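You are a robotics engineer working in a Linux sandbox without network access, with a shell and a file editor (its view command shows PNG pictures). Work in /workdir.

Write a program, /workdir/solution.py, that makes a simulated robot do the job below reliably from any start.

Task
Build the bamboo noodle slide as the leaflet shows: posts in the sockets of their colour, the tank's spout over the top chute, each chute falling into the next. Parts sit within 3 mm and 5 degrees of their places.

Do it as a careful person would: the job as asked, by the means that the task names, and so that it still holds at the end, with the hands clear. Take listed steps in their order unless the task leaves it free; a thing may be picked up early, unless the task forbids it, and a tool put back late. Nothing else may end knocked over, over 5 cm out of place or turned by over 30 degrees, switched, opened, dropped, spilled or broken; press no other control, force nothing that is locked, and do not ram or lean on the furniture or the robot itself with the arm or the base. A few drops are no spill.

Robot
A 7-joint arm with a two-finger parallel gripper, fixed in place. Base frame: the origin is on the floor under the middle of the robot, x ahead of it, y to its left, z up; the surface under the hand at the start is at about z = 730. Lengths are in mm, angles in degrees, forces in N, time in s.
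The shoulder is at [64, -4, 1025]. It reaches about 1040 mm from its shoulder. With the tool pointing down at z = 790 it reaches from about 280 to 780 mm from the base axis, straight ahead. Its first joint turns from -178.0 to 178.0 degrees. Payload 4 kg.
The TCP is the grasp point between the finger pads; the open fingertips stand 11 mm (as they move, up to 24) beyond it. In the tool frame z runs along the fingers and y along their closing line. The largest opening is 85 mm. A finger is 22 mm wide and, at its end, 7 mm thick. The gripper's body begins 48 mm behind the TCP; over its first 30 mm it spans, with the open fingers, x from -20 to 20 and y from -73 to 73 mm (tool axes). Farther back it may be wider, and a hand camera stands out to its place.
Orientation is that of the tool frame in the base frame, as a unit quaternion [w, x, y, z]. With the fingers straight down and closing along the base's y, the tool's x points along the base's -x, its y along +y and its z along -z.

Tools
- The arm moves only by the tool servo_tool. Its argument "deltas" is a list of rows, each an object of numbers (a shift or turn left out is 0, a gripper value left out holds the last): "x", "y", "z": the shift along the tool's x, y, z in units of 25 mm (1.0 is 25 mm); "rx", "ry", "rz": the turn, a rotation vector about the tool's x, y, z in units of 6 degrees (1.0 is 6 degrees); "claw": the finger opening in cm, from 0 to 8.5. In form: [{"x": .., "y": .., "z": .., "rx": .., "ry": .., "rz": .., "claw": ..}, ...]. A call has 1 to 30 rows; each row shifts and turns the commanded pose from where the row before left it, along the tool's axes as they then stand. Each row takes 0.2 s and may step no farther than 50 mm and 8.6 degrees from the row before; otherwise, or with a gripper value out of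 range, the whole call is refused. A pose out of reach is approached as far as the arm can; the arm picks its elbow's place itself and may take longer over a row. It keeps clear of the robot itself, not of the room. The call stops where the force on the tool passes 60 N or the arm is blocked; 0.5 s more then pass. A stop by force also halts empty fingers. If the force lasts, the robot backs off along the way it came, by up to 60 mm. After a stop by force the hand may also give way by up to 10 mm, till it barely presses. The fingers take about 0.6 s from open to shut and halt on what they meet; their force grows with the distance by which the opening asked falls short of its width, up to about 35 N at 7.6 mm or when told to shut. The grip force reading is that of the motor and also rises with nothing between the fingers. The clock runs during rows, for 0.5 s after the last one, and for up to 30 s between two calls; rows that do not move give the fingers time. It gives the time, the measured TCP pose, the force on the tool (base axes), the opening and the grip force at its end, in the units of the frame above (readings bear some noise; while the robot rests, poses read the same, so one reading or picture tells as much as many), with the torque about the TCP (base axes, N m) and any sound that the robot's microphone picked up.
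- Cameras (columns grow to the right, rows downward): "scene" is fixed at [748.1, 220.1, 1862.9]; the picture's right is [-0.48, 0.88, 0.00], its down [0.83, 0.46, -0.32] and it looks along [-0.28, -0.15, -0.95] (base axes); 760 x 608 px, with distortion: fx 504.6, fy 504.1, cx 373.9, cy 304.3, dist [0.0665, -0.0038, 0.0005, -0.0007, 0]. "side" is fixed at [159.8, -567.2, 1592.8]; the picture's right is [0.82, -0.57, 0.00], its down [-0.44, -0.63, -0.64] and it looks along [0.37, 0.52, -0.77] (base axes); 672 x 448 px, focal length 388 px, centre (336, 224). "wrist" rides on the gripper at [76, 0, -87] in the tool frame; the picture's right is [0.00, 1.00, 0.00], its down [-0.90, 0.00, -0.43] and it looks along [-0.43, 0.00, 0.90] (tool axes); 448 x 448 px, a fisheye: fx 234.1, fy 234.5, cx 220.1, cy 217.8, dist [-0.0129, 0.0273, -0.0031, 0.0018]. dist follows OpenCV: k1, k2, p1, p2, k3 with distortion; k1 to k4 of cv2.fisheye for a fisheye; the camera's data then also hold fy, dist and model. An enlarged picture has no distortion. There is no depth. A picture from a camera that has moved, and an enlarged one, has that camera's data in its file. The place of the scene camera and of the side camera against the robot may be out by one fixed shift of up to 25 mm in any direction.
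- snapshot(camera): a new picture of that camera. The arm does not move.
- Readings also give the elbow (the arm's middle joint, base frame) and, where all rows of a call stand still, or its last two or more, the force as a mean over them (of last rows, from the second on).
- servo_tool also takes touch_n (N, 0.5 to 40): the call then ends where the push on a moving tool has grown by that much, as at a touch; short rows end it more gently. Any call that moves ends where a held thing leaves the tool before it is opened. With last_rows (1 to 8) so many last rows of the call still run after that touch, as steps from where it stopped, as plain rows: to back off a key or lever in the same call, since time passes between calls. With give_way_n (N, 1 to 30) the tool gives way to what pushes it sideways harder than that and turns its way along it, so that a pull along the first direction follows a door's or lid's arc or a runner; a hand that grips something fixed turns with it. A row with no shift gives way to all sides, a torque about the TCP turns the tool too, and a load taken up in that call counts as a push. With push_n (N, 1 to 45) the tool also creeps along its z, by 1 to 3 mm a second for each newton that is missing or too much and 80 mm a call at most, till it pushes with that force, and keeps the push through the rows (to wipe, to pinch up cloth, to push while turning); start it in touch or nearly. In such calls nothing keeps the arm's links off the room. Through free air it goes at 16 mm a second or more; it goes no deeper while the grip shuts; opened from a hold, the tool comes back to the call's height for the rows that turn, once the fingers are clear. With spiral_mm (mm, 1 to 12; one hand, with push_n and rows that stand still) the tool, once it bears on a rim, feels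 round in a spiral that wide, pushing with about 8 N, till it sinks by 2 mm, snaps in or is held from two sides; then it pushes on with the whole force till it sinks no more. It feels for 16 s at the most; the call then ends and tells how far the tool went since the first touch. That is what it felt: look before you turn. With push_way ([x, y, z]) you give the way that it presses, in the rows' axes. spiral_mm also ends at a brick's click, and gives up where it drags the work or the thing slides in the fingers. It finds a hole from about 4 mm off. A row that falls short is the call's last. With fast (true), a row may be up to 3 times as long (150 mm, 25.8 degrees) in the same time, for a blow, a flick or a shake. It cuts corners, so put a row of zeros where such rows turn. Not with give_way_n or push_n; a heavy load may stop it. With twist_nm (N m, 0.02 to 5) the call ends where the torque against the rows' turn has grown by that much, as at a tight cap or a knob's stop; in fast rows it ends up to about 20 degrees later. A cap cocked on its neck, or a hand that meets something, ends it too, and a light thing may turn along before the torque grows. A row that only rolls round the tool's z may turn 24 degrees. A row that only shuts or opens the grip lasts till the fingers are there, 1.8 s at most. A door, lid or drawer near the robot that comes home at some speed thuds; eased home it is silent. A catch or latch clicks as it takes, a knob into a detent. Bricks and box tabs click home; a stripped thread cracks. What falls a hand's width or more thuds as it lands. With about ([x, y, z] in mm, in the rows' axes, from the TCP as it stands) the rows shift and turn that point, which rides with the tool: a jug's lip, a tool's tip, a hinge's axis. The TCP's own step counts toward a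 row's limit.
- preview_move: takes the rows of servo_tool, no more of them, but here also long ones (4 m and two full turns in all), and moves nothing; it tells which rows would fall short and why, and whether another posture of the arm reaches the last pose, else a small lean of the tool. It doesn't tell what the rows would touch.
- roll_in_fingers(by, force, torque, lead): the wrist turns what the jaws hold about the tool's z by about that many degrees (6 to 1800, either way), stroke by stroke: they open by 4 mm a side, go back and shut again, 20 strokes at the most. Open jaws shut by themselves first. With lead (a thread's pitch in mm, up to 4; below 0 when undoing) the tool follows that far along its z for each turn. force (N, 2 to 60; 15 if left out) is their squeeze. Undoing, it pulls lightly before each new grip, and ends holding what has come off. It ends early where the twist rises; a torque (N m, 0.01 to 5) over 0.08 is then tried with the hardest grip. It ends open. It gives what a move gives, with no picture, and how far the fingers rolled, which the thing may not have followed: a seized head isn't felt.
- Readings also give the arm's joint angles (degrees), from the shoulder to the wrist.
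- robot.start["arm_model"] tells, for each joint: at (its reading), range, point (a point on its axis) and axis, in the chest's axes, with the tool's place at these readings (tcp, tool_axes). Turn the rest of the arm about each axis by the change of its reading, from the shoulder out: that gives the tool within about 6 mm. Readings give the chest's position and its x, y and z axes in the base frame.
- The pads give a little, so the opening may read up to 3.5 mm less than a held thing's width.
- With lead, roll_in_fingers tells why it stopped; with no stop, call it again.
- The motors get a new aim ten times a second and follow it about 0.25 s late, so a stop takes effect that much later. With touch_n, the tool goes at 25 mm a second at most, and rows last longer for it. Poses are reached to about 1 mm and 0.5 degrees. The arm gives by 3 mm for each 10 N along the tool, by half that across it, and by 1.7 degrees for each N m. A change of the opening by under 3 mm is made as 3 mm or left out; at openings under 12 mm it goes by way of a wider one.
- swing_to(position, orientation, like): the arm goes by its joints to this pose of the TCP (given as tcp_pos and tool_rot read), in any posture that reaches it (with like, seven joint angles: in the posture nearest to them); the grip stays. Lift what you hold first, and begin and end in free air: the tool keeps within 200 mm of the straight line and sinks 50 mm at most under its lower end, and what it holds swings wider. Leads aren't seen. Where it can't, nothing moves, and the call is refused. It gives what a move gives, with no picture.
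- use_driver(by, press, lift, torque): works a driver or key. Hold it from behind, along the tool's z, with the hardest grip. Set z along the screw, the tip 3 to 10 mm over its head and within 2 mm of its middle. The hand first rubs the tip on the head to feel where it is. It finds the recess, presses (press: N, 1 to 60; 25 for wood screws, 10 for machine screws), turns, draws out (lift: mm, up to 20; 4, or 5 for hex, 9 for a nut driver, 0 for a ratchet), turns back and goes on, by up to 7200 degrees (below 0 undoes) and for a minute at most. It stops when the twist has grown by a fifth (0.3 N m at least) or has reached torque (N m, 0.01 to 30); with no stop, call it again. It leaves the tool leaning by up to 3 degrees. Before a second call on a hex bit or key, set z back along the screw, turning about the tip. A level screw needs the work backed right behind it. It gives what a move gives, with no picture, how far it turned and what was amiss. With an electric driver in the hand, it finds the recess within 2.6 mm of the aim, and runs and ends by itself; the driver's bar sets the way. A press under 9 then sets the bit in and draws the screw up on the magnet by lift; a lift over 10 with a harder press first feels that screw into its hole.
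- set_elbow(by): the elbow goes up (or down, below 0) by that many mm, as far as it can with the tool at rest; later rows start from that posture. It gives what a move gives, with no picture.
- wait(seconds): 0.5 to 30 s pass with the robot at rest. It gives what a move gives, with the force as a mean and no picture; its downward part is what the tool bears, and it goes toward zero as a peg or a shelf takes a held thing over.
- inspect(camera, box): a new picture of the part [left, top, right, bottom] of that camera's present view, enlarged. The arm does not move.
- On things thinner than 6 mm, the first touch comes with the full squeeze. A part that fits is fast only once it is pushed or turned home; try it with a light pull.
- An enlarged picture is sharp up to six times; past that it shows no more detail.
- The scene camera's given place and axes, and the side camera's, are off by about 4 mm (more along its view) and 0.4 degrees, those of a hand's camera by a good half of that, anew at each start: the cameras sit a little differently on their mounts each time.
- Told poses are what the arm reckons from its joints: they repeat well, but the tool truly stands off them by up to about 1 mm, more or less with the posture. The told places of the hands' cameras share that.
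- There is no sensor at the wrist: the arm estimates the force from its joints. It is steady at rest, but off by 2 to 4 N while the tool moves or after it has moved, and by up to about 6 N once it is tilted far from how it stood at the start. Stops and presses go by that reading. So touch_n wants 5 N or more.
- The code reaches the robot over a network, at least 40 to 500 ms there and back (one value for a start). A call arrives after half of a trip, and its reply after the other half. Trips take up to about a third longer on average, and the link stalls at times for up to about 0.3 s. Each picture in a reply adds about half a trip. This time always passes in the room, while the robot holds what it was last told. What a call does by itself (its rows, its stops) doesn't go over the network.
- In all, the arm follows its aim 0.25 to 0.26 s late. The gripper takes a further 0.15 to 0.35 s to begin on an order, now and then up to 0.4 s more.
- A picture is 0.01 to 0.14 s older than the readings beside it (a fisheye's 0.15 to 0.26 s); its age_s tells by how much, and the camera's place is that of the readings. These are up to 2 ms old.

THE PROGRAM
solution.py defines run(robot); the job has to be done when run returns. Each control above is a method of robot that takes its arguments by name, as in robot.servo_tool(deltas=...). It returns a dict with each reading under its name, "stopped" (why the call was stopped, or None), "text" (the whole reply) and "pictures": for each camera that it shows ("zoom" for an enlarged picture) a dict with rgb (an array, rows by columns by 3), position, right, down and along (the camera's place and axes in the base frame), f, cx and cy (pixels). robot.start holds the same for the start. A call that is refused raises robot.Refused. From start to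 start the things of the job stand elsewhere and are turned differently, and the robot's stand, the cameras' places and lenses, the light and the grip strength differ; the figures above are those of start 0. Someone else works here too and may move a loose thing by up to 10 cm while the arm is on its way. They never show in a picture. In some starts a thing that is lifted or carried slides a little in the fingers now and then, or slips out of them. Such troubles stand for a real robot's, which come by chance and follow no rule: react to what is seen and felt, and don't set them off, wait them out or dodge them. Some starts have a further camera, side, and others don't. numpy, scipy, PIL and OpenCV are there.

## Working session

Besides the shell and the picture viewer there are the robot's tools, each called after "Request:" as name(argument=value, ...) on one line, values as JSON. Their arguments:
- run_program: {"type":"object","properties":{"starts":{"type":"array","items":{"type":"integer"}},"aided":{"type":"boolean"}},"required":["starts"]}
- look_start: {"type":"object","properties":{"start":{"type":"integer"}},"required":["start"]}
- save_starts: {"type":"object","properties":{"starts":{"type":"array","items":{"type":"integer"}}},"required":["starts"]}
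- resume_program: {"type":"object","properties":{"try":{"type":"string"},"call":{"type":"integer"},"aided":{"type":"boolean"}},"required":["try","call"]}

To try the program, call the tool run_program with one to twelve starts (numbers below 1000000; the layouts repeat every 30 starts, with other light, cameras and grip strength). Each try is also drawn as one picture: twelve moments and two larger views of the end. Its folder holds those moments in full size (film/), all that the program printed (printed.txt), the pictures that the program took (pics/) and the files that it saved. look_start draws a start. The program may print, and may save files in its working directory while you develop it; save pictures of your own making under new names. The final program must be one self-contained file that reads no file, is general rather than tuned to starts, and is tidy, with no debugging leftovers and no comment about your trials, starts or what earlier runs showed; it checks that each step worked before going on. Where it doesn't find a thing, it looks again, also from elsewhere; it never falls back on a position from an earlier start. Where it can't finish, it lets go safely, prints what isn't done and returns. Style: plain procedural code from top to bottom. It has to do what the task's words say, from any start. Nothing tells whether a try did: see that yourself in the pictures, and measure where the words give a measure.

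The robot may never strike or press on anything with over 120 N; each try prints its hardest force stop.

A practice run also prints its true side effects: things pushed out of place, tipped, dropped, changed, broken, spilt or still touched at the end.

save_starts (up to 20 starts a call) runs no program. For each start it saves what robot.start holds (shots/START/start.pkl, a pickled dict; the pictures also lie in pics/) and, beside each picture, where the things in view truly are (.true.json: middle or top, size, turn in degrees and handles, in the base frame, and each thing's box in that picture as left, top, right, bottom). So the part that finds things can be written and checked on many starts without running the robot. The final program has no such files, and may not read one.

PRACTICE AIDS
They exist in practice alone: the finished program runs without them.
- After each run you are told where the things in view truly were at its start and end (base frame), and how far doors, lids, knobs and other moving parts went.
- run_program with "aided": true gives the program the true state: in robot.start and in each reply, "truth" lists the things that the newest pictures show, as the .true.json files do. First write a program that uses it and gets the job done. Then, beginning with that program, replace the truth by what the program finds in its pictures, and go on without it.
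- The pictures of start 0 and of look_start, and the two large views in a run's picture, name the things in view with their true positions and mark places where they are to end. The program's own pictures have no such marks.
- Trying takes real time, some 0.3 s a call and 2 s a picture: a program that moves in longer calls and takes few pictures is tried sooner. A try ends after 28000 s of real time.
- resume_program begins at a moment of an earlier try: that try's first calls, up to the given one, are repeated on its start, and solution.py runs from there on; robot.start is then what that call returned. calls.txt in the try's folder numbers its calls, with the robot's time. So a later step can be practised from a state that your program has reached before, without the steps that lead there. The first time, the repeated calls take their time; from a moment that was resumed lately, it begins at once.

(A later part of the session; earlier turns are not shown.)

```bash
cd /workdir; ls; ls src runs; wc -l src/*.py; cat src/a_head.py src/b_models.py
```

```text
base.py
m2.py
m3.py
m4.py
m5.py
m6.py
m7.py
meas.py
mont.py
off.py
pics
runs
shots
solution.py
src
start0
t_fit.py
t_flag.py
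t_kin.py
t_leaf.py
t_leaf2.py
t_mos.py
t_plan.py
t_search.py
runs:
002_start0
003_start0
004_start0
005_start0
006_start0
007_start0
008_start0
009_start0
010_start0
011_start0
012_start0
012_start13
012_start2
012_start7

src:
a_head.py
b_models.py
c_arm.py
d_vision.py
dev_survey.py
e_search.py
f_plan.py
   64 src/a_head.py
  159 src/b_models.py
  106 src/c_arm.py
  147 src/d_vision.py
   21 src/dev_survey.py
  102 src/e_search.py
  164 src/f_plan.py
  763 total
"""Build the bamboo noodle slide.

Every part has a coloured surface model. The models are fitted to edges in the hand camera's
pictures, on the table, in the fingers and in place; they also serve to plan clear grasps and paths.
Lengths are in mm, angles in degrees, and poses are 4 x 4 matrices in the base frame.
"""
from functools import lru_cache
from itertools import product
from types import SimpleNamespace

import cv2
import numpy as np
from numpy.linalg import inv, norm
from scipy.spatial import cKDTree
from scipy.spatial.transform import Rotation

TABLE = 730.0


# ---------------------------------------------------------------- poses

def shift(x=0.0, y=0.0, z=0.0):
    pose = np.eye(4)
    pose[:3, 3] = x, y, z
    return pose


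def turn(axis, degrees):
    i, j = {"x": (1, 2), "y": (2, 0), "z": (0, 1)}[axis]
    cos, sin = np.cos(np.radians(degrees)), np.sin(np.radians(degrees))
    pose = np.eye(4)
    pose[i, i], pose[i, j], pose[j, i], pose[j, j] = cos, -sin, sin, cos
    return pose


def from_vector(vector):
    """The pose of a shift and a rotation vector."""
    pose = shift(*vector[:3])
    pose[:3, :3] = cv2.Rodrigues(np.radians(np.asarray(vector[3:], float)))[0]
    return pose


def to_vector(pose):
    return np.r_[pose[:3, 3], Rotation.from_matrix(pose[:3, :3]).as_rotvec(degrees=True)]


def apply(pose, points):
    return points @ pose[:3, :3].T + pose[:3, 3]


def apart(first, second):
    """The distance and the angle between two poses."""
    vector = to_vector(inv(first) @ second)
    return norm(vector[:3]), norm(vector[3:])


def unit(vectors):
    return vectors / (norm(vectors, axis=-1, keepdims=True) + 1e-9)


def angle(sine, cosine):
    return np.degrees(np.arctan2(sine, cosine))


# ---------------------------------------------------------------- models of the parts and the hand

COLOURS = {
    "table": (110, 80, 68), "wood": (238, 198, 132), "pale": (245, 220, 155), "green": (112, 142, 58),
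    "red": (205, 70, 58), "yellow": (235, 178, 48), "blue": (72, 95, 170), "white": (232, 222, 202),
    "black": (52, 44, 42), "orange": (220, 155, 80), "lining": (190, 165, 105), "china": (190, 180, 165),
    "wicker": (150, 100, 35), "staves": (205, 155, 95),
}
# The posts by their colour: the height of the shoulder under the peg, and the sockets on the board.
POSTS = {"red": (45, [(102, -80), (2, -80)]), "yellow": (95, [(125, 75), (125, -25)]),
         "blue": (145, [(-35, 98), (65, 98)]), "white": (200, [(-127, 98)])}
CUP_RINGS, TUB_RING, FLAG_SOCKET = [(-45, 25), (40, 12)], (-79, -75), (-130, 15)
BOARD_TOP, PEG = 20, 12
CHUTE_RIM = shift(z=45.6) @ turn("y", 6)


def lathe(profile, pose=np.eye(4), sectors=28, arc=360):
    """Faces turned from (radius, height, colour up to the next point), listed up the outside."""
    around = np.radians(np.linspace(0, arc, sectors + 1))
    rings = [apply(pose, np.c_[r * np.cos(around), r * np.sin(around), np.full(sectors + 1, z)])
             for r, z, *_ in profile]
    return [(np.array([low[k], low[k + 1], high[k + 1], high[k]]), point[2])
            for point, low, high in zip(profile, rings, rings[1:]) for k in range(sectors)]


def block(low, high, colour, pose=np.eye(4)):
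    corners = apply(pose, np.array([[x, y, z] for x in (low[0], high[0]) for y in (low[1], high[1])
                                    for z in (low[2], high[2])], float))
    sides = [0, 1, 3, 2], [4, 6, 7, 5], [0, 4, 5, 1], [2, 3, 7, 6], [0, 2, 6, 4], [1, 5, 7, 3]
    return [(corners[side], colour) for side in sides]


def rod(radius, length, colour, pose):
    return lathe([(0, 0, colour), (radius, 0, colour), (radius, length, colour), (0, length)], pose, 16)


def board_faces():
    faces = block((-165, -135, 0), (165, 135, BOARD_TOP), "wood")
    for colour, (_, sockets) in POSTS.items():
        wall = [(20.2, 0, colour), (20.2, 17.5, colour), (16.9, 17.5, colour), (15.4, 16, colour), (15.4, 0)]
        for socket in sockets:
            faces += lathe(wall, shift(*socket, BOARD_TOP))
    for ring, radius in zip([*CUP_RINGS, TUB_RING], (25.7, 25.7, 52.6)):
        bead = [(radius + out, z, "black") for out, z in ((2.3, 0), (2.3, 3.3), (1, 4.7), (-1, 4.7), (-2.3, 3.3), (-2.3, 0))]
        faces += lathe(bead, shift(*ring, BOARD_TOP), 36)
    return faces + lathe([(12, 0, "black"), (12, 24, "black"), (6.5, 24, "black"), (6.5, 0)], shift(*FLAG_SOCKET, BOARD_TOP))


def post_faces(colour):
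    shoulder = POSTS[colour][0]
    profile = [(0, 0, "green"), (15, 0, "green"), (15, 21, colour), (15, 35, "green")]
    for node in range(75, shoulder - 10, 75):
        profile += [(15, node - 1.2, "pale"), (16, node, "pale"), (15, node + 1.2, "green")]
    return lathe(profile + [(15, shoulder, "green"), (10, shoulder, "pale"), (10, shoulder + PEG - 1.2, "pale"),
                            (8.8, shoulder + PEG, "pale"), (0, shoulder + PEG)])


def chute_faces():
    """The open end lies toward +x, and the feet stand on z = 0."""
    along = CHUTE_RIM @ turn("y", 90) @ turn("z", -90)
    pipe = [(19, -100, "pale"), (23, -100, "green"), (23, 0, "green"), (23, 100, "pale"), (19, 100, "lining"),
            (19, 0, "lining"), (19, -100)]
    end_wall = [(0, -99, "pale"), (19, -99, "pale"), (19, -95, "lining"), (0, -95)]
    faces = lathe(pipe, along, 14, 180) + lathe(end_wall, along, 14, 180)
    for low, high in ((-100, 19), (100, 23)), ((-100, -23), (100, -19)), ((-99, -19), (-95, 19)):
        faces += block((*low, -0.1), (*high, 0), "pale", CHUTE_RIM)[-1:]
    for x, height in (-50, 32), (50, 22):
        faces += lathe([(0, 0, "lining"), (17, 0, "lining"), (17, height)], shift(x), 20)
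    return faces


def faces_of(kind):
    """The faces of a kind of thing, upright, with the middle of its underside at the origin."""
    if kind in POSTS:
        return post_faces(kind)
    if kind == "board":
        return board_faces()
    if kind == "chute":
        return chute_faces()
    if kind == "cup":
        return lathe([(0, 0, "blue"), (22.3, 0, "blue"), (28, 48, "blue"), (25, 48, "china"), (20, 5, "china"), (0, 5)])
    if kind == "tub":
        return lathe([(0, 0, "staves"), (49.3, 0, "staves"), (49.3, 42, "wood"), (45.4, 42, "staves"),
                      (45.4, 5, "staves"), (0, 5)], sectors=36)
    if kind == "sieve":
        return lathe([(0, 0, "orange"), (30, 0, "orange"), (44, 28, "orange"), (52, 28, "orange"), (52, 32, "orange"),
                      (42, 32, "wicker"), (28, 2.5, "wicker"), (0, 2.5)], sectors=36)
    if kind == "tank":
        return lathe([(0, 0, "green"), (26.7, 0, "green"), (26.7, 14.8, "pale"), (27.4, 16, "pale"), (26.7, 17.2, "green"),
                      (26.7, 60, "green"), (23, 60, "lining"), (23, 20, "lining"), (0, 20)]
                     ) + rod(5, 36, "pale", shift(25, 0, 27) @ turn("y", 93))
    if kind == "lid":
        return lathe([(0, 0, "wood"), (22.4, 0, "wood"), (22.4, 6, "wood"), (28, 6, "wood"), (28, 12, "wood"),
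                      (8.8, 12, "black"), (8.8, 28, "black"), (0, 28)])
    if kind == "flag":
        return rod(6, 160, "pale", np.eye(4)) + block((5, -0.5, 55), (39, 0.5, 152), "red")
    sheet = block((0, -210, 0), (1, 210, 312), "white", turn("y", 28.5))
    return sheet + block((2, -210, 0), (185, 210, 1), "china")  # the leaflet, leaning back over its foot


def features(rgb):
    """Brightness and two hues on a log scale, so that steps in them don't depend on the light."""
    mix = np.array([[0.2, 0.2, 0.2], [1, -1, 0], [0.4, 0.4, -0.8]], np.float32)
    return np.log(np.asarray(rgb, np.float32) + 12) @ mix.T


def surface(faces):
    quads = np.array([quad for quad, _ in faces])
    normals = unit(np.cross(quads[:, 2] - quads[:, 0], quads[:, 3] - quads[:, 1]))
    return SimpleNamespace(quads=quads, normals=normals, colours=np.array([COLOURS[name] for _, name in faces], float))


@lru_cache(None)
def model(kind):
    """A surface with points along its edges, for the pictures, and points all over it, for clearance."""
    shape = surface(faces_of(kind))
    edges, cloud = {}, []
    for face, quad in enumerate(shape.quads):
        for ends in zip(quad.round(3), np.roll(quad, -1, 0).round(3)):
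            edges.setdefault(tuple(sorted(map(tuple, ends))), []).append(face)
        a, b, c, d = quad
        across = np.linspace(0, 1, 2 + int(max(norm(b - a), norm(c - d)) / 9))[:, None, None]
        up = np.linspace(0, 1, 2 + int(norm(d - a) / 9))[:, None]
        cloud.append(((a + across * (b - a)) * (1 - up) + (d + across * (c - d)) * up).reshape(-1, 3))
    samples = []
    for ends, (first, *others) in edges.items():
        start, run = np.array(ends[0]), np.subtract(ends[1], ends[0])
        second = others[0] if others else first
        crisp = (not others or shape.normals[first] @ shape.normals[second] < 0.85
                 or (shape.colours[first] != shape.colours[second]).any())
        count = int(np.ceil(norm(run) / 6))
        samples += [(start + run * (k + 0.5) / count, unit(run), (first, second), crisp) for k in range(count)]
    shape.points, shape.tangents, shape.sides, shape.crisp = map(np.array, zip(*samples))
    cloud = np.vstack(cloud)
    shape.cloud = cloud[np.unique((cloud / 3).round(), axis=0, return_index=True)[1]]
    shape.tree = cKDTree(shape.cloud)
    shape.low, shape.high = cloud.min(0), cloud.max(0)
    shape.middle, shape.radius = (shape.low + shape.high) / 2, norm(shape.high - shape.low) / 2
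    return shape


def fingertip(gap):
    """How far the fingertips stand beyond the TCP."""
    return np.sqrt(57.5 ** 2 - (gap / 2 - 5.5) ** 2) - 33


def hand_boxes(gap):
    """The low and high corners of boxes round the hand, in the tool frame; the fingers come first."""
    side, tip = gap / 2, fingertip(gap)
    finger = [((-11, side, tip - 38), (11, side + 7.5, tip)), ((-11, side + 7, tip - 38), (11, side + 13, tip - 6)),
              ((-14, side, tip - 45), (14, side + 20, tip - 30)), ((-19.5, side, tip - 62), (19.5, side + 31, tip - 42))]
    finger += [((x0, -y1, z0), (x1, -y0, z1)) for (x0, y0, z0), (x1, y1, z1) in finger]
    links = 63 + gap / 8.5
    return np.array(finger + [
        ((-19.5, -links, -95), (19.5, links, -48)), ((-32, -43, -110), (32, 43, -78)),
        ((-40, -28, -310), (40, 28, -95)), ((-28, -40, -310), (28, 40, -95)), ((-55, -18, -122), (-30, 18, -85)),
        ((30, -17, -125), (102, 17, -76)), ((30, -46, -170), (82, 46, -138))])
```

```bash
cd /workdir; cat src/c_arm.py src/d_vision.py
```

```text
# ---------------------------------------------------------------- the arm

SHOULDER = np.array([60.0, 0.0, 1024.8])
UPPER_ARM, FOREARM, HAND = 420.7, 314.3, 309.4
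# Joints 1, 2 and 4 to 7; joint 3 stays at zero, with the elbow up.
JOINT_LOW = np.array([-120, -60, 14, -150, 12, -170])
JOINT_HIGH = np.array([120, 110, 141, 150, 113, 170])
DOWN = turn("y", 180)
CAMERA = shift(76, 0, -87) @ turn("y", -25.47) @ turn("z", 90)


def tool_at(joints):
    j1, j2, j4, j5, j6, j7 = joints
    return (shift(*SHOULDER) @ turn("z", j1) @ turn("y", j2) @ shift(z=UPPER_ARM) @ turn("y", j4)
            @ shift(z=FOREARM) @ turn("z", -j5) @ turn("y", j6) @ turn("z", 180 - j7) @ shift(z=HAND))


def joints_at(tool):
    """The joint angles for a tool pose, with the arm stretched where it is out of reach."""
    wrist = tool[:3, 3] - HAND * tool[:3, 2] - SHOULDER
    bend = np.arccos(np.clip((wrist @ wrist - UPPER_ARM ** 2 - FOREARM ** 2) / (2 * UPPER_ARM * FOREARM), -1, 1))
    j1, j4 = angle(wrist[1], wrist[0]), np.degrees(bend)
    j2 = angle(norm(wrist[:2]), wrist[2]) - angle(FOREARM * np.sin(bend), UPPER_ARM + FOREARM * np.cos(bend))
    rest = (turn("z", j1) @ turn("y", j2 + j4)).T[:3, :3] @ tool[:3, :3]
    return np.array([j1, j2, j4, angle(-rest[1, 2], rest[0, 2]), angle(norm(rest[:2, 2]), rest[2, 2]),
                     angle(rest[2, 1], rest[2, 0])])


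def joint_room(tool):
    """Degrees left to the nearest joint limit; below zero where the pose can't be had."""
    joints = joints_at(tool)
    return min((joints - JOINT_LOW).min(), (JOINT_HIGH - joints).min())


def note(cell, reply):
    """Keep the readings of a reply."""
    w, x, y, z = reply["tool_rot"]
    cell.tool = shift(*reply["tcp_pos"])
    cell.tool[:3, :3] = Rotation.from_quat([x, y, z, w]).as_matrix()
    cell.gap = reply["finger_gap"]
    cell.force = np.array(reply["force"], float)
    cell.elbow_turn = reply["joint angles"][2]
    return reply


def pause(cell, seconds=0.5):
    note(cell, cell.robot.wait(seconds=seconds))


def set_gap(cell, gap):
    note(cell, cell.robot.servo_tool(deltas=[{"claw": float(np.clip(gap, 0, 85)) / 10}]))


def straight(start, end):
    """A leg of a path: the tool pose as a function of the share done."""
    vector = to_vector(inv(start) @ end)
    return lambda share: start @ from_vector(share * vector)


def by_joints(start, end):
    first, last = joints_at(start), joints_at(end)
    return lambda share: tool_at(first + share * (last - first))


def steps(leg, step):
    """Poses along a leg, at most a step apart, with half steps at the ends."""
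    shares = np.linspace(0, 1, 13)
    poses = [leg(share) for share in shares]
    spans = [apart(a, b) for a, b in zip(poses, poses[1:])]
    done = np.cumsum([0] + [max(length / step, degrees / 7.5, 1e-6) for length, degrees in spans])
    marks = np.cumsum([0.5] + [1] * int(done[-1]) + [0.5])
    return [leg(share) for share in np.interp(marks / marks[-1] * done[-1], done, shares)]


def follow(cell, poses, **options):
    """Send the tool through the poses. Tells whether it got to the last without a stop."""
    for first in range(0, len(poses), 30):
        rows = []
        for pose in poses[first:first + 30]:
            row = to_vector(inv(cell.aim) @ pose) / [25, 25, 25, 6, 6, 6]
            rows.append(dict(zip(("x", "y", "z", "rx", "ry", "rz"), row.tolist())))
            cell.aim = pose
        if note(cell, cell.robot.servo_tool(deltas=rows, **options))["stopped"]:
            cell.aim = cell.tool
            return False
    return True


def move(cell, pose, step=40, **options):
    return follow(cell, steps(straight(cell.aim, pose), step), **options)


def swing(cell, pose):
    """Go to a pose by the joints, which also brings the elbow upright."""
    x, y, z, w = Rotation.from_matrix(pose[:3, :3]).as_quat().tolist()
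    like = np.insert(joints_at(pose), 2, 0).tolist()
    note(cell, cell.robot.swing_to(position=pose[:3, 3].tolist(), orientation=[w, x, y, z], like=like))
    cell.aim = pose


def looking_down(azimuth, radius, height):
    """The tool pose that holds the camera at this place round the shoulder, looking straight down."""
    camera = shift(*SHOULDER[:2], TABLE + height) @ turn("z", azimuth) @ shift(radius) @ turn("x", 180) @ turn("z", 90)
    return camera @ inv(CAMERA)


# ---------------------------------------------------------------- fitting the models to pictures

ON_TABLE = np.array([20, 20, 0.01, 0.001, 0.001, 20])  # how freely a thing at rest may shift and turn
STEP = 1.5  # px to either side of an edge at which its colours are read


def thing(kind, pose):
    return SimpleNamespace(kind=kind, pose=pose, step=None, score=0.0, edges=0)


def middle(part):
    return apply(part.pose, model(part.kind).middle)


def as_view(picture, tool, gap):
    told = shift(*picture["position"])
    left, _, right = np.linalg.svd(np.c_[picture["right"], picture["down"], picture["along"]])
    told[:3, :3] = left @ right
    fingers = [face for low, high in hand_boxes(gap)[:8] for face in block(low - 2, high + 2, "black", tool)]
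    return SimpleNamespace(image=features(cv2.GaussianBlur(picture["rgb"].astype(np.float32), (0, 0), 0.6)),
                           told=told, f=picture["f"], centre=np.array([picture["cx"], picture["cy"]]) - 0.5,
                           fingers=surface(fingers))


def project(view, local):
    return local[..., :2] / np.maximum(local[..., 2:], 1) * view.f + view.centre


def in_picture(view, pixels, margin=0):
    return ((pixels > margin) & (pixels < np.array(view.image.shape[1::-1]) - 1 - margin)).all(-1)


def sample(image, pixels):
    return cv2.remap(image, pixels.astype(np.float32), None, cv2.INTER_LINEAR, borderMode=cv2.BORDER_REPLICATE)


def cast(view, eye, shapes, pixels):
    """What the pixels should show, given (surface, pose) pairs: depth, colour and the pair's number."""
    low, high = pixels.min(0), pixels.max(0)
    found = []
    for number, (shape, pose) in enumerate(shapes):
        local = inv(eye) @ pose
        quads, normals = apply(local, shape.quads), shape.normals @ local[:3, :3].T
        offsets, flat = (quads[:, 0] * normals).sum(1), project(view, quads)
        keep = (offsets < 0) & (quads[..., 2].min(1) > 5) & (flat.min(1) < high).all(1) & (flat.max(1) > low).all(1)
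        light = 0.7 + 0.3 * shape.normals[keep] @ pose[2, :3]
        found.append((flat[keep], normals[keep], offsets[keep], shape.colours[keep] * light[:, None],
                      np.full(keep.sum(), number)))
    flat, normals, offsets, colours, numbers = map(np.concatenate, zip(*found))
    (left, top), (right, bottom), (u, v) = flat.min(1).T, flat.max(1).T, pixels.T[..., None]
    ray, face = np.nonzero((u >= left) & (u <= right) & (v >= top) & (v <= bottom))
    corners = flat[face] - pixels[ray, None]
    after = np.roll(corners, -1, 1)
    inside = (corners[..., 0] * after[..., 1] - corners[..., 1] * after[..., 0] < 1e-6).all(1)
    ray, face = ray[inside], face[inside]
    reach = offsets[face] / (((pixels[ray] - view.centre) / view.f * normals[face, :2]).sum(1) + normals[face, 2])
    order = np.argsort(-reach)
    ray, face = ray[order], face[order]
    depth, colour, number = np.full(len(pixels), 1e4), np.tile(COLOURS["table"], (len(pixels), 1)), np.full(len(pixels), -1)
    depth[ray], colour[ray], number[ray] = reach[order], colours[face], numbers[face]
    return depth, colour, number


def outline(cell, part, view):
    """The part's edges that the view should show: points, normals in the picture and colour steps."""
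    shape, eye = model(part.kind), view.told @ cell.mount
    local = inv(eye) @ part.pose
    points, normals = apply(local, shape.points), shape.normals @ local[:3, :3].T
    facing = (normals[shape.sides] * points[:, None]).sum(2) < 0
    keep = facing.any(1) & (shape.crisp | ~facing.all(1)) & (points[:, 2] > 20) & in_picture(view, project(view, points), 4)
    if keep.sum() < 4:
        return None
    points, pixels = points[keep], project(view, points[keep])
    run = unit(project(view, points + 0.1 * shape.tangents[keep] @ local[:3, :3].T) - pixels)
    across = np.c_[run[:, 1], -run[:, 0]]
    shapes, way = [(view.fingers, np.eye(4)), (shape, part.pose)], unit(middle(part) - eye[:3, 3])
    for other in cell.things:
        offset = middle(other) - eye[:3, 3]
        if other is not part and norm(np.cross(offset, way)) < model(other.kind).radius + 1.5 * shape.radius:
            shapes.append((model(other.kind), other.pose))
    depth, colour, number = cast(view, eye, shapes, np.vstack([pixels + STEP * across, pixels - STEP * across, pixels]))
    depth, colour, number = depth.reshape(3, -1), features(colour).reshape(3, -1, 3), number.reshape(3, -1)
    change = colour[0] - colour[1]
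    keep = (depth[2] > points[:, 2] - 2) & (number != 0).all(0) & (number[:2] == 1).any(0) & (norm(change, axis=1) > 0.1)
    if keep.sum() < 4:
        return None
    return SimpleNamespace(points=apply(eye, points[keep]), pixels=pixels[keep], across=across[keep], change=change[keep])


def match(view, edges, reach):
    """Look across each edge for its colour step: how many px off it lies, and how like it is."""
    offsets = np.arange(-np.ceil(reach) - STEP - 0.5, np.ceil(reach) + STEP + 0.6, 0.5)
    colours = sample(view.image, edges.pixels[:, None] + offsets[:, None] * edges.across[:, None])
    lag = int(4 * STEP)
    change, offsets = colours[:, lag:] - colours[:, :-lag], offsets[:-lag] + STEP
    size = norm(edges.change, axis=1)[:, None]
    response = (change * edges.change[:, None]).sum(2) / size
    likeness = np.clip(response / (0.4 * size + 0.04), 0, 1) * np.clip(2.5 * response / (norm(change, axis=2) + 1e-6) - 1, 0, 1)
    before, here, after = response[:, :-2], response[:, 1:-1], response[:, 2:]
    likeness = likeness[:, 1:-1] * (here >= before) * (here > after)
    peak = offsets[1:-1] + 0.25 * np.clip((before - after) / np.minimum(before - 2 * here + after, -1e-6), -1, 1)
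    best = np.arange(len(size)), np.argmax(likeness * (1 + here / size).clip(1, 2) * np.exp(-0.5 * (peak / reach) ** 2), 1)
    return peak[best], likeness[best]


def sensitivity(view, eye, points, across, frame):
    """How many px each edge point moves across its edge for shifts and turns in the frame."""
    local = apply(inv(eye), points)
    slope = np.c_[across, -(across * local[:, :2]).sum(1) / local[:, 2]] * view.f / local[:, 2:]
    slope = slope @ eye[:3, :3].T @ frame[:3, :3]
    return np.c_[slope, np.radians(np.cross(apply(inv(frame), points), slope))]


def fit(cell, part, views, spread=ON_TABLE, frame=None, doubt=6.0, mount_spread=np.full(6, 1e-4)):
    """Move the part's model onto its edges in the views, from up to about doubt mm off.

    The spreads say how freely the part, in the frame, and the camera on its mount may shift and
    turn. The part's score becomes the share of its edges that are found where they should be.
    """
    if frame is None:
        frame = shift(*middle(part))
    stiffness, total = 1 / np.r_[spread, mount_spread] ** 2, np.zeros(12)
    for narrowing in (1, 0.6, 0.3, 0.1, 0):
        seen = []
        for view in views:
            edges, eye = outline(cell, part, view), view.told @ cell.mount
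            if edges:
                reach = 1.5 + narrowing * doubt * view.f / norm(middle(part) - eye[:3, 3])
                slopes = [sensitivity(view, eye, edges.points, edges.across, axes) for axes in (frame, eye)]
                seen.append((*match(view, edges, reach), np.c_[slopes[0], -slopes[1]], np.full(len(edges.points), reach)))
        if not seen:
            part.score = part.edges = 0
            return 0
        offsets, likeness, slopes, reach = map(np.concatenate, zip(*seen))
        change = np.zeros(12)
        for softness in (0.8, 0.6, 0.4, 0.3, 0.3, 0.3):
            weights = likeness / (1 + ((offsets - slopes @ change) / (softness * reach)) ** 2) / reach ** 2
            change = np.linalg.solve(slopes.T * weights @ slopes + np.diag(stiffness),
                                     slopes.T * weights @ offsets - stiffness * total)
        total += change
        part.pose = frame @ from_vector(change[:6]) @ inv(frame) @ part.pose
        cell.mount = cell.mount @ from_vector(change[6:])
    part.edges = len(offsets)
    part.score = (likeness * np.exp(-0.5 * ((offsets - slopes @ change) / 1.3) ** 2)).sum() / (part.edges + 10)
    return part.score
```

```bash
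cd /workdir; cat src/e_search.py src/f_plan.py
```

```text
# ---------------------------------------------------------------- finding things on the table

GRID = 3.0
FOUND = 0.4  # the least score of a thing that is there
CORNER, FAR_CORNER = np.array([150.0, -800.0]), np.array([1050.0, 850.0])
ROUND = (*POSTS, "cup", "tub", "sieve", "lid")


def resting(kind, pose):
    """The pose, lowered or raised onto the table."""
    return shift(z=TABLE - apply(pose, model(kind).cloud)[:, 2].min()) @ pose


def rests(kind, fallen):
    """The ways in which a kind of thing may lie on the table."""
    if kind == "flag":
        return [turn("x", 90) @ turn("z", -8), turn("x", -90) @ turn("z", 8)]
    return [np.eye(4)]


def mosaic(cell, views, height):
    """The views laid together on a level plane, on which things of that height come out sharp."""
    x, y = np.meshgrid(*[np.arange(low, high, GRID, np.float32) for low, high in zip(CORNER, FAR_CORNER)])
    points = np.dstack([x, y, np.full_like(x, TABLE + height)])
    total, weights = features(COLOURS["table"]), 1
    for view in views:
        to_eye = inv(view.told @ cell.mount).astype(np.float32)
        free = np.pad(np.ones(np.array(view.image.shape[:2]) - 2, np.uint8), 1)
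        for quad in project(view, apply(to_eye, view.fingers.quads)):
            cv2.fillConvexPoly(free, quad.astype(np.int32), 0)
        pixels = project(view, apply(to_eye, points))
        weight = sample(cv2.distanceTransform(free, cv2.DIST_L2, 3), pixels)[..., None] ** 2
        total, weights = total + weight * sample(view.image, pixels), weights + weight
    return total / weights


def top_view(kind, pose):
    """A picture of the thing from above, its outline with a rim of table, and the height that shows most."""
    shape, half = model(kind), int(model(kind).radius / GRID) + 3
    view = SimpleNamespace(f=4000 / GRID, centre=np.zeros(2))
    eye = shift(z=TABLE + 4000) @ turn("x", 180)
    u, v = np.meshgrid(*[np.arange(-half, half + 1.0)] * 2)
    depth, colour, number = cast(view, eye, [(shape, pose)], np.c_[u.ravel(), -v.ravel()])
    picture = cv2.GaussianBlur(features(colour).reshape(*u.shape, 3), (0, 0), 0.7)
    mask = cv2.dilate((number == 0).reshape(u.shape).astype(np.float32), np.ones((5, 5)))
    return picture, mask, 4000 - np.percentile(depth[number == 0], 30)


def guesses(cell, kind, rest, views, count):
    """The poses at which the kind's top view fits the views best."""
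    pose = resting(kind, shift(*-apply(rest, model(kind).middle)) @ rest)
    picture, mask, height = top_view(kind, pose)
    ground, half = mosaic(cell, views, 0 if kind == "leaflet" else height), len(mask) // 2
    yaws, flips = np.arange(0, 360, 15 if half < 25 else 7.5), (0, 180)
    if kind == "leaflet":
        yaws, flips = np.arange(-45, 46, 7.5), (0,)  # it faces the robot
    elif kind in ROUND and abs(rest[2, 2]) > 0.99:
        yaws = flips = (0,)
    scores = []
    for yaw in yaws:
        spin = cv2.getRotationMatrix2D((half, half), -float(yaw), 1)
        pattern, weight = cv2.warpAffine(picture, spin, mask.shape), cv2.warpAffine(mask, spin, mask.shape)
        weight /= weight.sum()
        pattern -= np.tensordot(weight, pattern)
        energy = np.tensordot(weight, pattern ** 2).sum()
        shared = sum(cv2.filter2D(ground[..., k], -1, pattern[..., k] * weight) for k in range(3))
        variety = cv2.filter2D((ground ** 2).sum(2), -1, weight) - (cv2.filter2D(ground, -1, weight) ** 2).sum(2)
        scores.append(2 * shared / (energy + variety))
    best, which = np.max(scores, 0), np.argmax(scores, 0)
    rows, columns = np.nonzero(best == cv2.dilate(best, np.ones((11, 11))))
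    poses = []
    for k in np.argsort(-best[rows, columns])[:count]:
        place = shift(*CORNER + GRID * np.array([columns[k], rows[k]])) @ turn("z", yaws[which[rows[k], columns[k]]])
        poses += [place @ turn("z", flip) @ pose for flip in flips]
    return poses


def crowded(cell, part):
    """Whether much of the part would lie on the surface of a thing that is known already."""
    points = apply(part.pose, model(part.kind).cloud[::5])
    points = points[points[:, 2] > points[:, 2].min() + 8]
    return any((model(other.kind).tree.query(apply(inv(other.pose), points), distance_upper_bound=6)[0] < 6).mean() > 0.15
               for other in cell.things)


def search(cell, kinds, views, fallen=False):
    """Add the things of these kinds that the views show to the cell. Gives the kinds not found."""
    options = [thing(kind, pose) for kind in dict.fromkeys(kinds) for rest in rests(kind, fallen)
               for pose in guesses(cell, kind, rest, views, kinds.count(kind) + (1 if kind == "board" else 4))]
    missing = list(kinds)
    for least in (0.6, 0.5, FOUND):  # the plain ones first, since they may hide some of the others
        for option in options:
            fit(cell, option, views, doubt=6 + model(option.kind).radius / 12)
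        options.sort(key=lambda option: -option.score * option.edges / (option.edges + model(option.kind).radius))
        for option in options:
            if option.kind in missing and option.score > least and not crowded(cell, option):
                cell.things.append(option)
                missing.remove(option.kind)
        options = [option for option in options if option.kind in missing and option.score > 0.2 and not crowded(cell, option)]
    return missing


# ---------------------------------------------------------------- planning grasps and paths

APPROACH = 60  # the hand comes to a grasp, and leaves it, this far along its fingers
SPARE = 13  # the fingers open this much wider than the thing
LIFT = 35
# How deep each kind goes into, or over, what takes it.
DEPTH = {"cup": 5, "tub": 5, "sieve": 28, "chute": PEG, "tank": PEG, "lid": 6, "flag": 24, **dict.fromkeys(POSTS, 17.5)}


@lru_cache(None)
def grasps(kind):
    """The ways to hold a kind of thing, best first: a cost, the tool's pose on the thing and the width."""
    options = []

    def add(point, width, spins=(0,), rolls=(0,), pitches=(0, 12, -12, 24, -24, 36, -36, 48, -48), cost=0.0, on_tool=(0, 0, 0)):
        for spin, roll, pitch in product(spins, rolls, pitches):
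            pose = shift(*point) @ turn("z", spin) @ turn("x", roll) @ turn("y", pitch) @ DOWN @ inv(shift(*on_tool))
            options.append(SimpleNamespace(cost=cost + abs(pitch + 3) / 8 + abs(roll) / 3, pose=pose, width=width))

    if kind in POSTS:
        add((0, 0, max(POSTS[kind][0] - 12, 44)), 30)
    elif kind == "cup":
        add((0, 0, 36), 54)
    elif kind == "tub":
        add((0, 47.5, 42), 5, (0, 180), pitches=(0, 12, -12, 24, -24))
    elif kind == "sieve":  # only by the flange: a deeper pinch tips it
        add((0, 46, 26), 11, (0, 180), pitches=(0,), on_tool=(0, 0, fingertip(11)))
    elif kind == "chute":
        for x in (0, -25, 25):
            add(apply(CHUTE_RIM, np.array([x, 0, 0])), 46, (0, 180), (0, 10, -10, 20, -20, 30, -30),
                cost=abs(x) / 12, on_tool=(0, 0, -3))
    elif kind == "tank":
        add((0, 0, 46), 54, [spin + side for spin in (0, 15, -15, 30, -30, 45, -45) for side in (0, 180)])
    elif kind == "lid":
        for pitch in (0, 12, -12, 24, -24, 36, -36):
            add((0, 0, 14.5 + abs(pitch) / 4), 17.5, pitches=(pitch,), on_tool=(0, 0, fingertip(17.5) - abs(pitch) / 12))
    elif kind == "flag":  # by a corner of the pads, between the socket and the cloth, square to the table when it lies
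        for spin in (82, -82):
            point = apply(turn("z", spin), np.array([4.5, 0, 45]))
            add(point, 12, (spin,), pitches=(-35, -40, -45, -50, -55, -60, -75, -90), cost=-4, on_tool=(-11, 0, fingertip(12)))
    elif kind == "flag tip":
        for pitch in (0, 6, -6, 12, -12):
            add((0, 0, 153 + abs(pitch) / 5), 12, range(0, 360, 15), pitches=(pitch,), on_tool=(0, 0, fingertip(12)))
    return sorted(options, key=lambda option: option.cost)


def obstacles(cell, without=None):
    return np.vstack([apply(part.pose, model(part.kind).cloud) for part in cell.things if part is not without])


def box_distance(points, pose, boxes):
    """How near the points and the table come to boxes that ride on the pose; 40 mm at the most."""
    local = apply(inv(pose), points)
    local = local[((local > boxes[:, 0].min(0) - 40) & (local < boxes[:, 1].max(0) + 40)).all(1), None]
    outside = np.maximum(boxes[:, 0] - local, local - boxes[:, 1])
    distances = norm(outside.clip(0), axis=2) + outside.max(2).clip(None, 0)
    return min(distances.min(initial=40), pose[2, 3] + (boxes * pose[2, :3]).min(1).sum(1).min() - TABLE + 4)


def clearance(points, tool, gap, sweep=0):
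    """How near the points come to the hand, swept back along its fingers, and to the forearm."""
    boxes = hand_boxes(gap)
    boxes[:, 0, 2] -= sweep
    j1, j2 = joints_at(tool)[:2]
    elbow = (shift(*SHOULDER) @ turn("z", j1) @ turn("y", j2) @ shift(z=UPPER_ARM))[:3, 3]
    wrist = tool[:3, 3] - HAND * tool[:3, 2]
    high = points[points[:, 2] > min(wrist[2], elbow[2]) - 100] - wrist
    off_forearm = high - (high @ unit(elbow - wrist)).clip(0, FOREARM)[:, None] * unit(elbow - wrist)
    return min(box_distance(points, tool, boxes), norm(off_forearm, axis=1).min(initial=100) - 55)


def best_stand(points, part_pose, grasp, yaws, rise):
    """The best tool pose for a grasp on a thing that may be taken as turned by any of the yaws, with its cost."""
    options = []
    for yaw in yaws:
        tool = part_pose @ turn("z", yaw) @ grasp.pose
        room = min(joint_room(pose) for pose in (tool, shift(z=rise) @ tool, tool @ shift(z=-APPROACH)))
        if room > 0:
            options.append((max(0, 12 - room) / 3 + abs(joints_at(tool)[5]) / 150, yaw, tool))
    best = np.inf, None
    for cost, _, tool in sorted(options, key=lambda option: option[:2]):
        if cost < best[0]:
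            gap = grasp.width + SPARE
            clear = min(clearance(points, tool, gap, APPROACH), clearance(points, shift(z=rise) @ tool, grasp.width))
            if clear > 1.5 and cost + max(0, 30 / clear - 2) < best[0]:
                best = cost + max(0, 30 / clear - 2), tool
    return best


def plan(cell, part, goal):
    """The best grasp that serves both to take the part and to set it at the goal; its cost is endless if there is none."""
    points, yaws = obstacles(cell, part), np.arange(0, 360, 15) if part.kind in ROUND else (0,)
    best = SimpleNamespace(cost=np.inf)
    for grasp in grasps(part.kind):
        if grasp.cost >= best.cost:
            break
        take_cost, take = best_stand(points, part.pose, grasp, yaws, LIFT)
        if grasp.cost + take_cost < best.cost:
            put_cost, put = best_stand(points, goal, grasp, yaws, DEPTH[part.kind] + LIFT)
            if grasp.cost + take_cost + put_cost < best.cost:
                best = SimpleNamespace(cost=grasp.cost + take_cost + put_cost, part=part, grasp=grasp, take=take, put=put)
    return best


def plan_twist(cell, flag, degrees):
    """A grasp on the standing flag's tip with which it can be turned by as much of the angle as possible."""
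    points = obstacles(cell, flag)
    for stroke in sorted({np.clip(degrees, -most, most) for most in (90, 70, 50, 30)}, key=abs, reverse=True):
        for grasp in grasps("flag tip"):
            poses = [flag.pose @ turn("z", share * stroke) @ grasp.pose for share in np.linspace(0, 1, 7)]
            if (min(map(joint_room, poses)) > 8 and abs(joints_at(poses[0])[5] - joints_at(poses[-1])[5]) < 150
                    and all(clearance(points, pose, grasp.width + SPARE, APPROACH) > 6 for pose in poses)):
                return grasp, stroke
    raise RuntimeError("the flag can't be turned")


def leg_clearance(cell, points, leg):
    """The least clearance of the hand and its load along a leg; below zero where the arm can't follow."""
    least = 40
    for tool in [leg(0)] + steps(leg, 25):
        least = min(least, clearance(points, tool, cell.gap) if joint_room(tool) > -3 else -50)
        if cell.held:
            shape = model(cell.held.kind)
            least = min(least, box_distance(points, tool @ cell.grip, np.array([[shape.low, shape.high]])))
        if least < -5:
            break
    return least


def raised(tool, height):
    """The pose at another height, drawn toward the shoulder as far as reach demands."""
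    inward = unit(np.r_[SHOULDER[:2] - (tool[:2, 3] - HAND * tool[:2, 2]), 0])
    poses = [shift(*inward * pull) @ shift(z=height - tool[2, 3]) @ tool for pull in range(0, 200, 10)]
    return next((pose for pose in poses if joint_room(pose) > 0), poses[0])


def way_up(cell, points, tool, height):
    """Poses from the tool's pose up to a height, with a step aside first where that is clearer."""
    wanted, best = min(12, leg_clearance(cell, points, straight(tool, tool)) - 1), (-np.inf, None)
    for x, y in [(0, 0)] + [(30 * np.cos(a), 30 * np.sin(a)) for a in np.radians(np.arange(0, 360, 45))]:
        poses = [tool, shift(x, y) @ tool, raised(shift(x, y) @ tool, height)]
        clear = min(leg_clearance(cell, points, straight(a, b)) for a, b in zip(poses, poses[1:]))
        best = max(best, (clear, poses), key=lambda option: option[0])
        if clear >= wanted:
            break
    return best


def route(cell, goal):
    """The lowest clear way to a pose: the poses up, and the poses down after a swing across."""
    points, best = obstacles(cell, cell.held), (0, None, None)
    for height in np.arange(max(cell.aim[2, 3], goal[2, 3]), 1290, 35):
        across = leg_clearance(cell, points, by_joints(raised(cell.aim, height), raised(goal, height)))
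        if across > best[0]:
            (clear_up, up), (clear_down, down) = (way_up(cell, points, pose, height) for pose in (cell.aim, goal))
            if min(clear_up, clear_down) > 0:
                best = across, up, down[::-1]
        if best[0] >= 25:
            break
    if best[0] == 0:
        raise RuntimeError("there is no clear way for the arm")
    return best[1:]
```

```bash
cd /workdir; cat src/dev_survey.py off.py t_search.py t_plan.py t_flag.py
```

```text
import time
def run(robot):
    cell=SimpleNamespace(robot=robot)
    note(cell,robot.start); cell.aim=cell.tool
    t0=time.time()
    board=[t for t in robot.start['truth'] if 'board' in t['name']] if isinstance(robot.start['truth'],list) else None
    print(board)
    move(cell,shift(z=1140-cell.tool[2,3])@cell.tool)
    spots=[(a,430) for a in (-60,-32,-2,30,62)]+[(a,690) for a in (48,25,3,-19,-41)]
    swing(cell,looking_down(*spots[0],520)); set_gap(cell,85)
    def look():
        pause(cell); r=robot.inspect(camera='wrist',box=[108,106,332,330])
        print(np.round(to_vector(inv(cell.aim)@cell.tool),2),cell.elbow_turn,round(time.time()-t0,1))
    for s in spots:
        follow(cell,steps(by_joints(cell.aim,looking_down(*s,520)),45)); look()
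    c=np.array(board[0]['centre']); az=angle(c[1],c[0]-60)
    for j7 in (-125,-40,40,125):
        R=turn('z',az+180+j7)@DOWN
        cam=shift(c[0],c[1],750)@R@turn("y",-25.47)@turn("z",90)@shift(0,12,-400)
        T=cam@inv(CAMERA); print(joints_at(T).round(0),T[:3,3].round(0))
        follow(cell,steps(by_joints(cell.aim,T),45)); look()
import glob,json,sys,time,pickle,os
exec(''.join(open(f).read() for f in sorted(glob.glob('/workdir/src/[a-z]_*.py'))))
np.set_printoptions(precision=2,suppress=True,linewidth=200)
def loadv(f,gap=85):
    c=json.load(open(f[:-4]+'.json')); c['rgb']=cv2.imread(f)[:,:,::-1].copy()
    v=as_view(c,np.eye(4),gap); v=as_view(c,v.told@inv(CAMERA),gap); v.rgb=c['rgb']; v.file=f; return v
KIND={'noodle slide board':'board','short bamboo post':'red','medium bamboo post':'yellow','long bamboo post':'blue','tank bamboo post':'white','bamboo chute':'chute','bamboo water tank':'tank','tank lid':'lid','catch tub':'tub','bamboo sieve':'sieve','dipping cup':'cup'}
def truth(s):
    out=[]
    for f in sorted(glob.glob(f'/workdir/shots/{s%30}/pics/*.true.json')):
        for t in json.load(open(f))['things']:
            if t['name'] not in KIND: continue
            k=KIND[t['name']]; P=shift(*t['centre'][:2],TABLE)@turn('z',t['yaw'])
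            if k=='tank': P=P@shift(-17)
            if not any(o.kind==k and norm(o.pose[:3,3]-P[:3,3])<5 for o in out): out.append(thing(k,P))
    return out
def draw(cell,v,parts,s=2):
    im=cv2.resize(v.rgb[:,:,::-1],None,fx=s,fy=s,interpolation=cv2.INTER_CUBIC)
    for p in parts:
        e=outline(cell,p,v)
        if not e: continue
        o,l=match(v,e,1.5); g=l*np.exp(-0.5*(o/1.3)**2)
        for u,q in zip(e.pixels,g): cv2.circle(im,tuple(np.round((u+0.5)*s-0.5).astype(int).tolist()),1,(255,255,0) if q>0.5 else (255,0,255),-1)
    return im
def sheet(ims,cols,f='pics/m1.png'):
    ims=list(ims); ims+= [0*ims[0]]*(-len(ims)%cols)
    cv2.imwrite('/workdir/'+f,np.vstack([np.hstack(ims[i:i+cols]) for i in range(0,len(ims),cols)]))
def yaw(P): return angle(P[1,0],P[0,0])
from off import *
ALL=['leaflet','cup','cup','tub','sieve','red','red','yellow','yellow','blue','blue','white','chute','chute','chute','tank','lid','flag']
for run in sys.argv[1:]:
    s=int(run.split('start')[1])
    V=[loadv(f) for f in sorted(glob.glob(f'{run}/pics/*zoom.png'))]
    cell=SimpleNamespace(mount=np.eye(4),things=[]); T=truth(s)
    t=time.time(); print(run,search(cell,['board'],V[:10]),time.time()-t,[round(o.score,2) for o in cell.options])
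    fit(cell,cell.things[0],V[10:],doubt=8,mount_spread=np.array([4,4,4,.4,.4,.4]))
    t=time.time(); print(search(cell,ALL,V[:10]),time.time()-t)
    for p in cell.things:
        d=[o for o in T if o.kind==p.kind and norm(o.pose[:3,3]-p.pose[:3,3])<30]
        rest=[round(o.score,2) for o in cell.options if o.kind==p.kind and not any(q is o for q in cell.things) and not any(q.kind==o.kind and apart(q.pose,o.pose)[0]<5 and (apart(q.pose,o.pose)[1]<10 or o.kind in ROUND) for q in cell.things)]
        print('  ',p.kind,round(p.score,2),p.edges,p.pose[:3,3], (p.pose[:3,3]-d[0].pose[:3,3],round((yaw(p.pose)-yaw(d[0].pose)+180)%360-180) if p.kind not in ROUND else '') if d else '??',sorted(rest)[::-1][:3])
    pickle.dump((cell.mount,[(p.kind,p.pose) for p in cell.things]),open(f'{run}/found.pkl','wb'))
    if s==13: sheet([draw(cell,V[i],cell.things) for i in (1,7,8,9)],2)
from off import *
STEPS=[('cup',shift(*CUP_RINGS[0],20)),('cup',shift(*CUP_RINGS[1],20)),('tub',shift(*TUB_RING,20)),('sieve',shift(*TUB_RING,34))]
def posts(c): return [(c,shift(*xy,20)) for xy in POSTS[c][1]]
def chute(c):
    a,b=np.array(POSTS[c][1]); return [('chute',shift(*(a+b)/2,20+POSTS[c][0])@turn('z',angle(*(b-a)[::-1])))]
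STEPS+=posts('red')+chute('red')+posts('yellow')+chute('yellow')+posts('white')+posts('blue')+chute('blue')+[('tank',shift(-127,98,220)),('lid',shift(-127,98,274)),('flag',shift(-130,15,20)@turn('z',-90))]
for s in map(int,sys.argv[1:]):
    T=truth(s); b=T[0]; assert b.kind=='board'
    ymin=apply(b.pose,model('board').cloud)[:,1].min()
    T.append(thing('flag',resting('flag',shift(680,ymin-170)@turn('z',180)@rests('flag',False)[0])))
    T.append(thing('leaflet',shift(800,ymin-50,730)))
    cell=SimpleNamespace(things=T,held=None,gap=50,aim=looking_down(0,430,520)); out=[]; t=time.time()
    for k,G in STEPS:
        c=[p for p in T if p.kind==k and p.step is None]
        if not c: continue
        P=[q for q in (plan(cell,p,b.pose@G) for p in c) if q]
        if not P: out.append(f'{k}:NONE'); c[0].pose=b.pose@G; c[0].step=1; continue
        q=min(P,key=lambda q:q.cost); note=''
        pts=obstacles(cell,q.part); g=q.grasp.width+SPARE
        cl=clearance(pts,q.take,g,60),clearance(pts,q.put,g,60)
        try:
            cell.gap=g; route(cell,q.take@shift(z=-60)); cell.aim=shift(z=LIFT)@q.take; cell.held=q.part; cell.grip=inv(q.grasp.pose); cell.gap=q.grasp.width
            u,d=route(cell,shift(z=DEPTH[k]+LIFT)@q.put); h=u[-1][2,3]
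        except RuntimeError: note='NOWAY'; h=0
        cell.held=None; cell.aim=q.put@shift(z=-60)
        q.part.pose=q.put@inv(q.grasp.pose); q.part.step=1
        tilt=np.degrees(np.arccos(-q.put[2,2]))
        if q.cost>3 or note: out.append(f'{k}:c{q.cost:.0f},t{tilt:.0f},cl{cl[0]:.0f}/{cl[1]:.0f},h{h:.0f}{note}')
    print(s,round(time.time()-t),' '.join(out),flush=True)
from off import *
exec(open('t_plan.py').read().split('for s in')[0])
for bx,by,byaw in [(432,54,-92),(468,130,-90),(596,0,-88),(520,-45,-90),(525,25,176),(590,100,180),(450,0,180),(580,60,88),(450,100,90),(450,50,0),(580,50,0)]:
    b=thing('board',shift(bx,by,730)@turn('z',byaw))
    T=[b]+[thing(k,b.pose@G) for k,G in STEPS[:-1]]
    f=thing('flag',np.eye(4)); T.append(f)
    cell=SimpleNamespace(things=T); pts=obstacles(cell,f); G=b.pose@STEPS[-1][1]
    print(bx,by,byaw)
    for g in grasps('flag'):
        if g.pose[1,3]>0 and g.pose[2,2]<-0.4:
            r=[(y,best_stand(pts,G,g,[y],59)[0]) for y in range(0,360,15)]
            print('   ',round(np.degrees(np.arccos(-g.pose[2,2]))),[(y,round(float(c),1)) for y,c in r if c<20])
    f.pose=G
    for d in (-120,120):
        t=time.time()
        try: g,s=plan_twist(cell,f,d); print('  twist',s,round(np.degrees(np.arccos(-g.pose[2,2]))),round(time.time()-t,1))
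        except RuntimeError as e: print(e)
```

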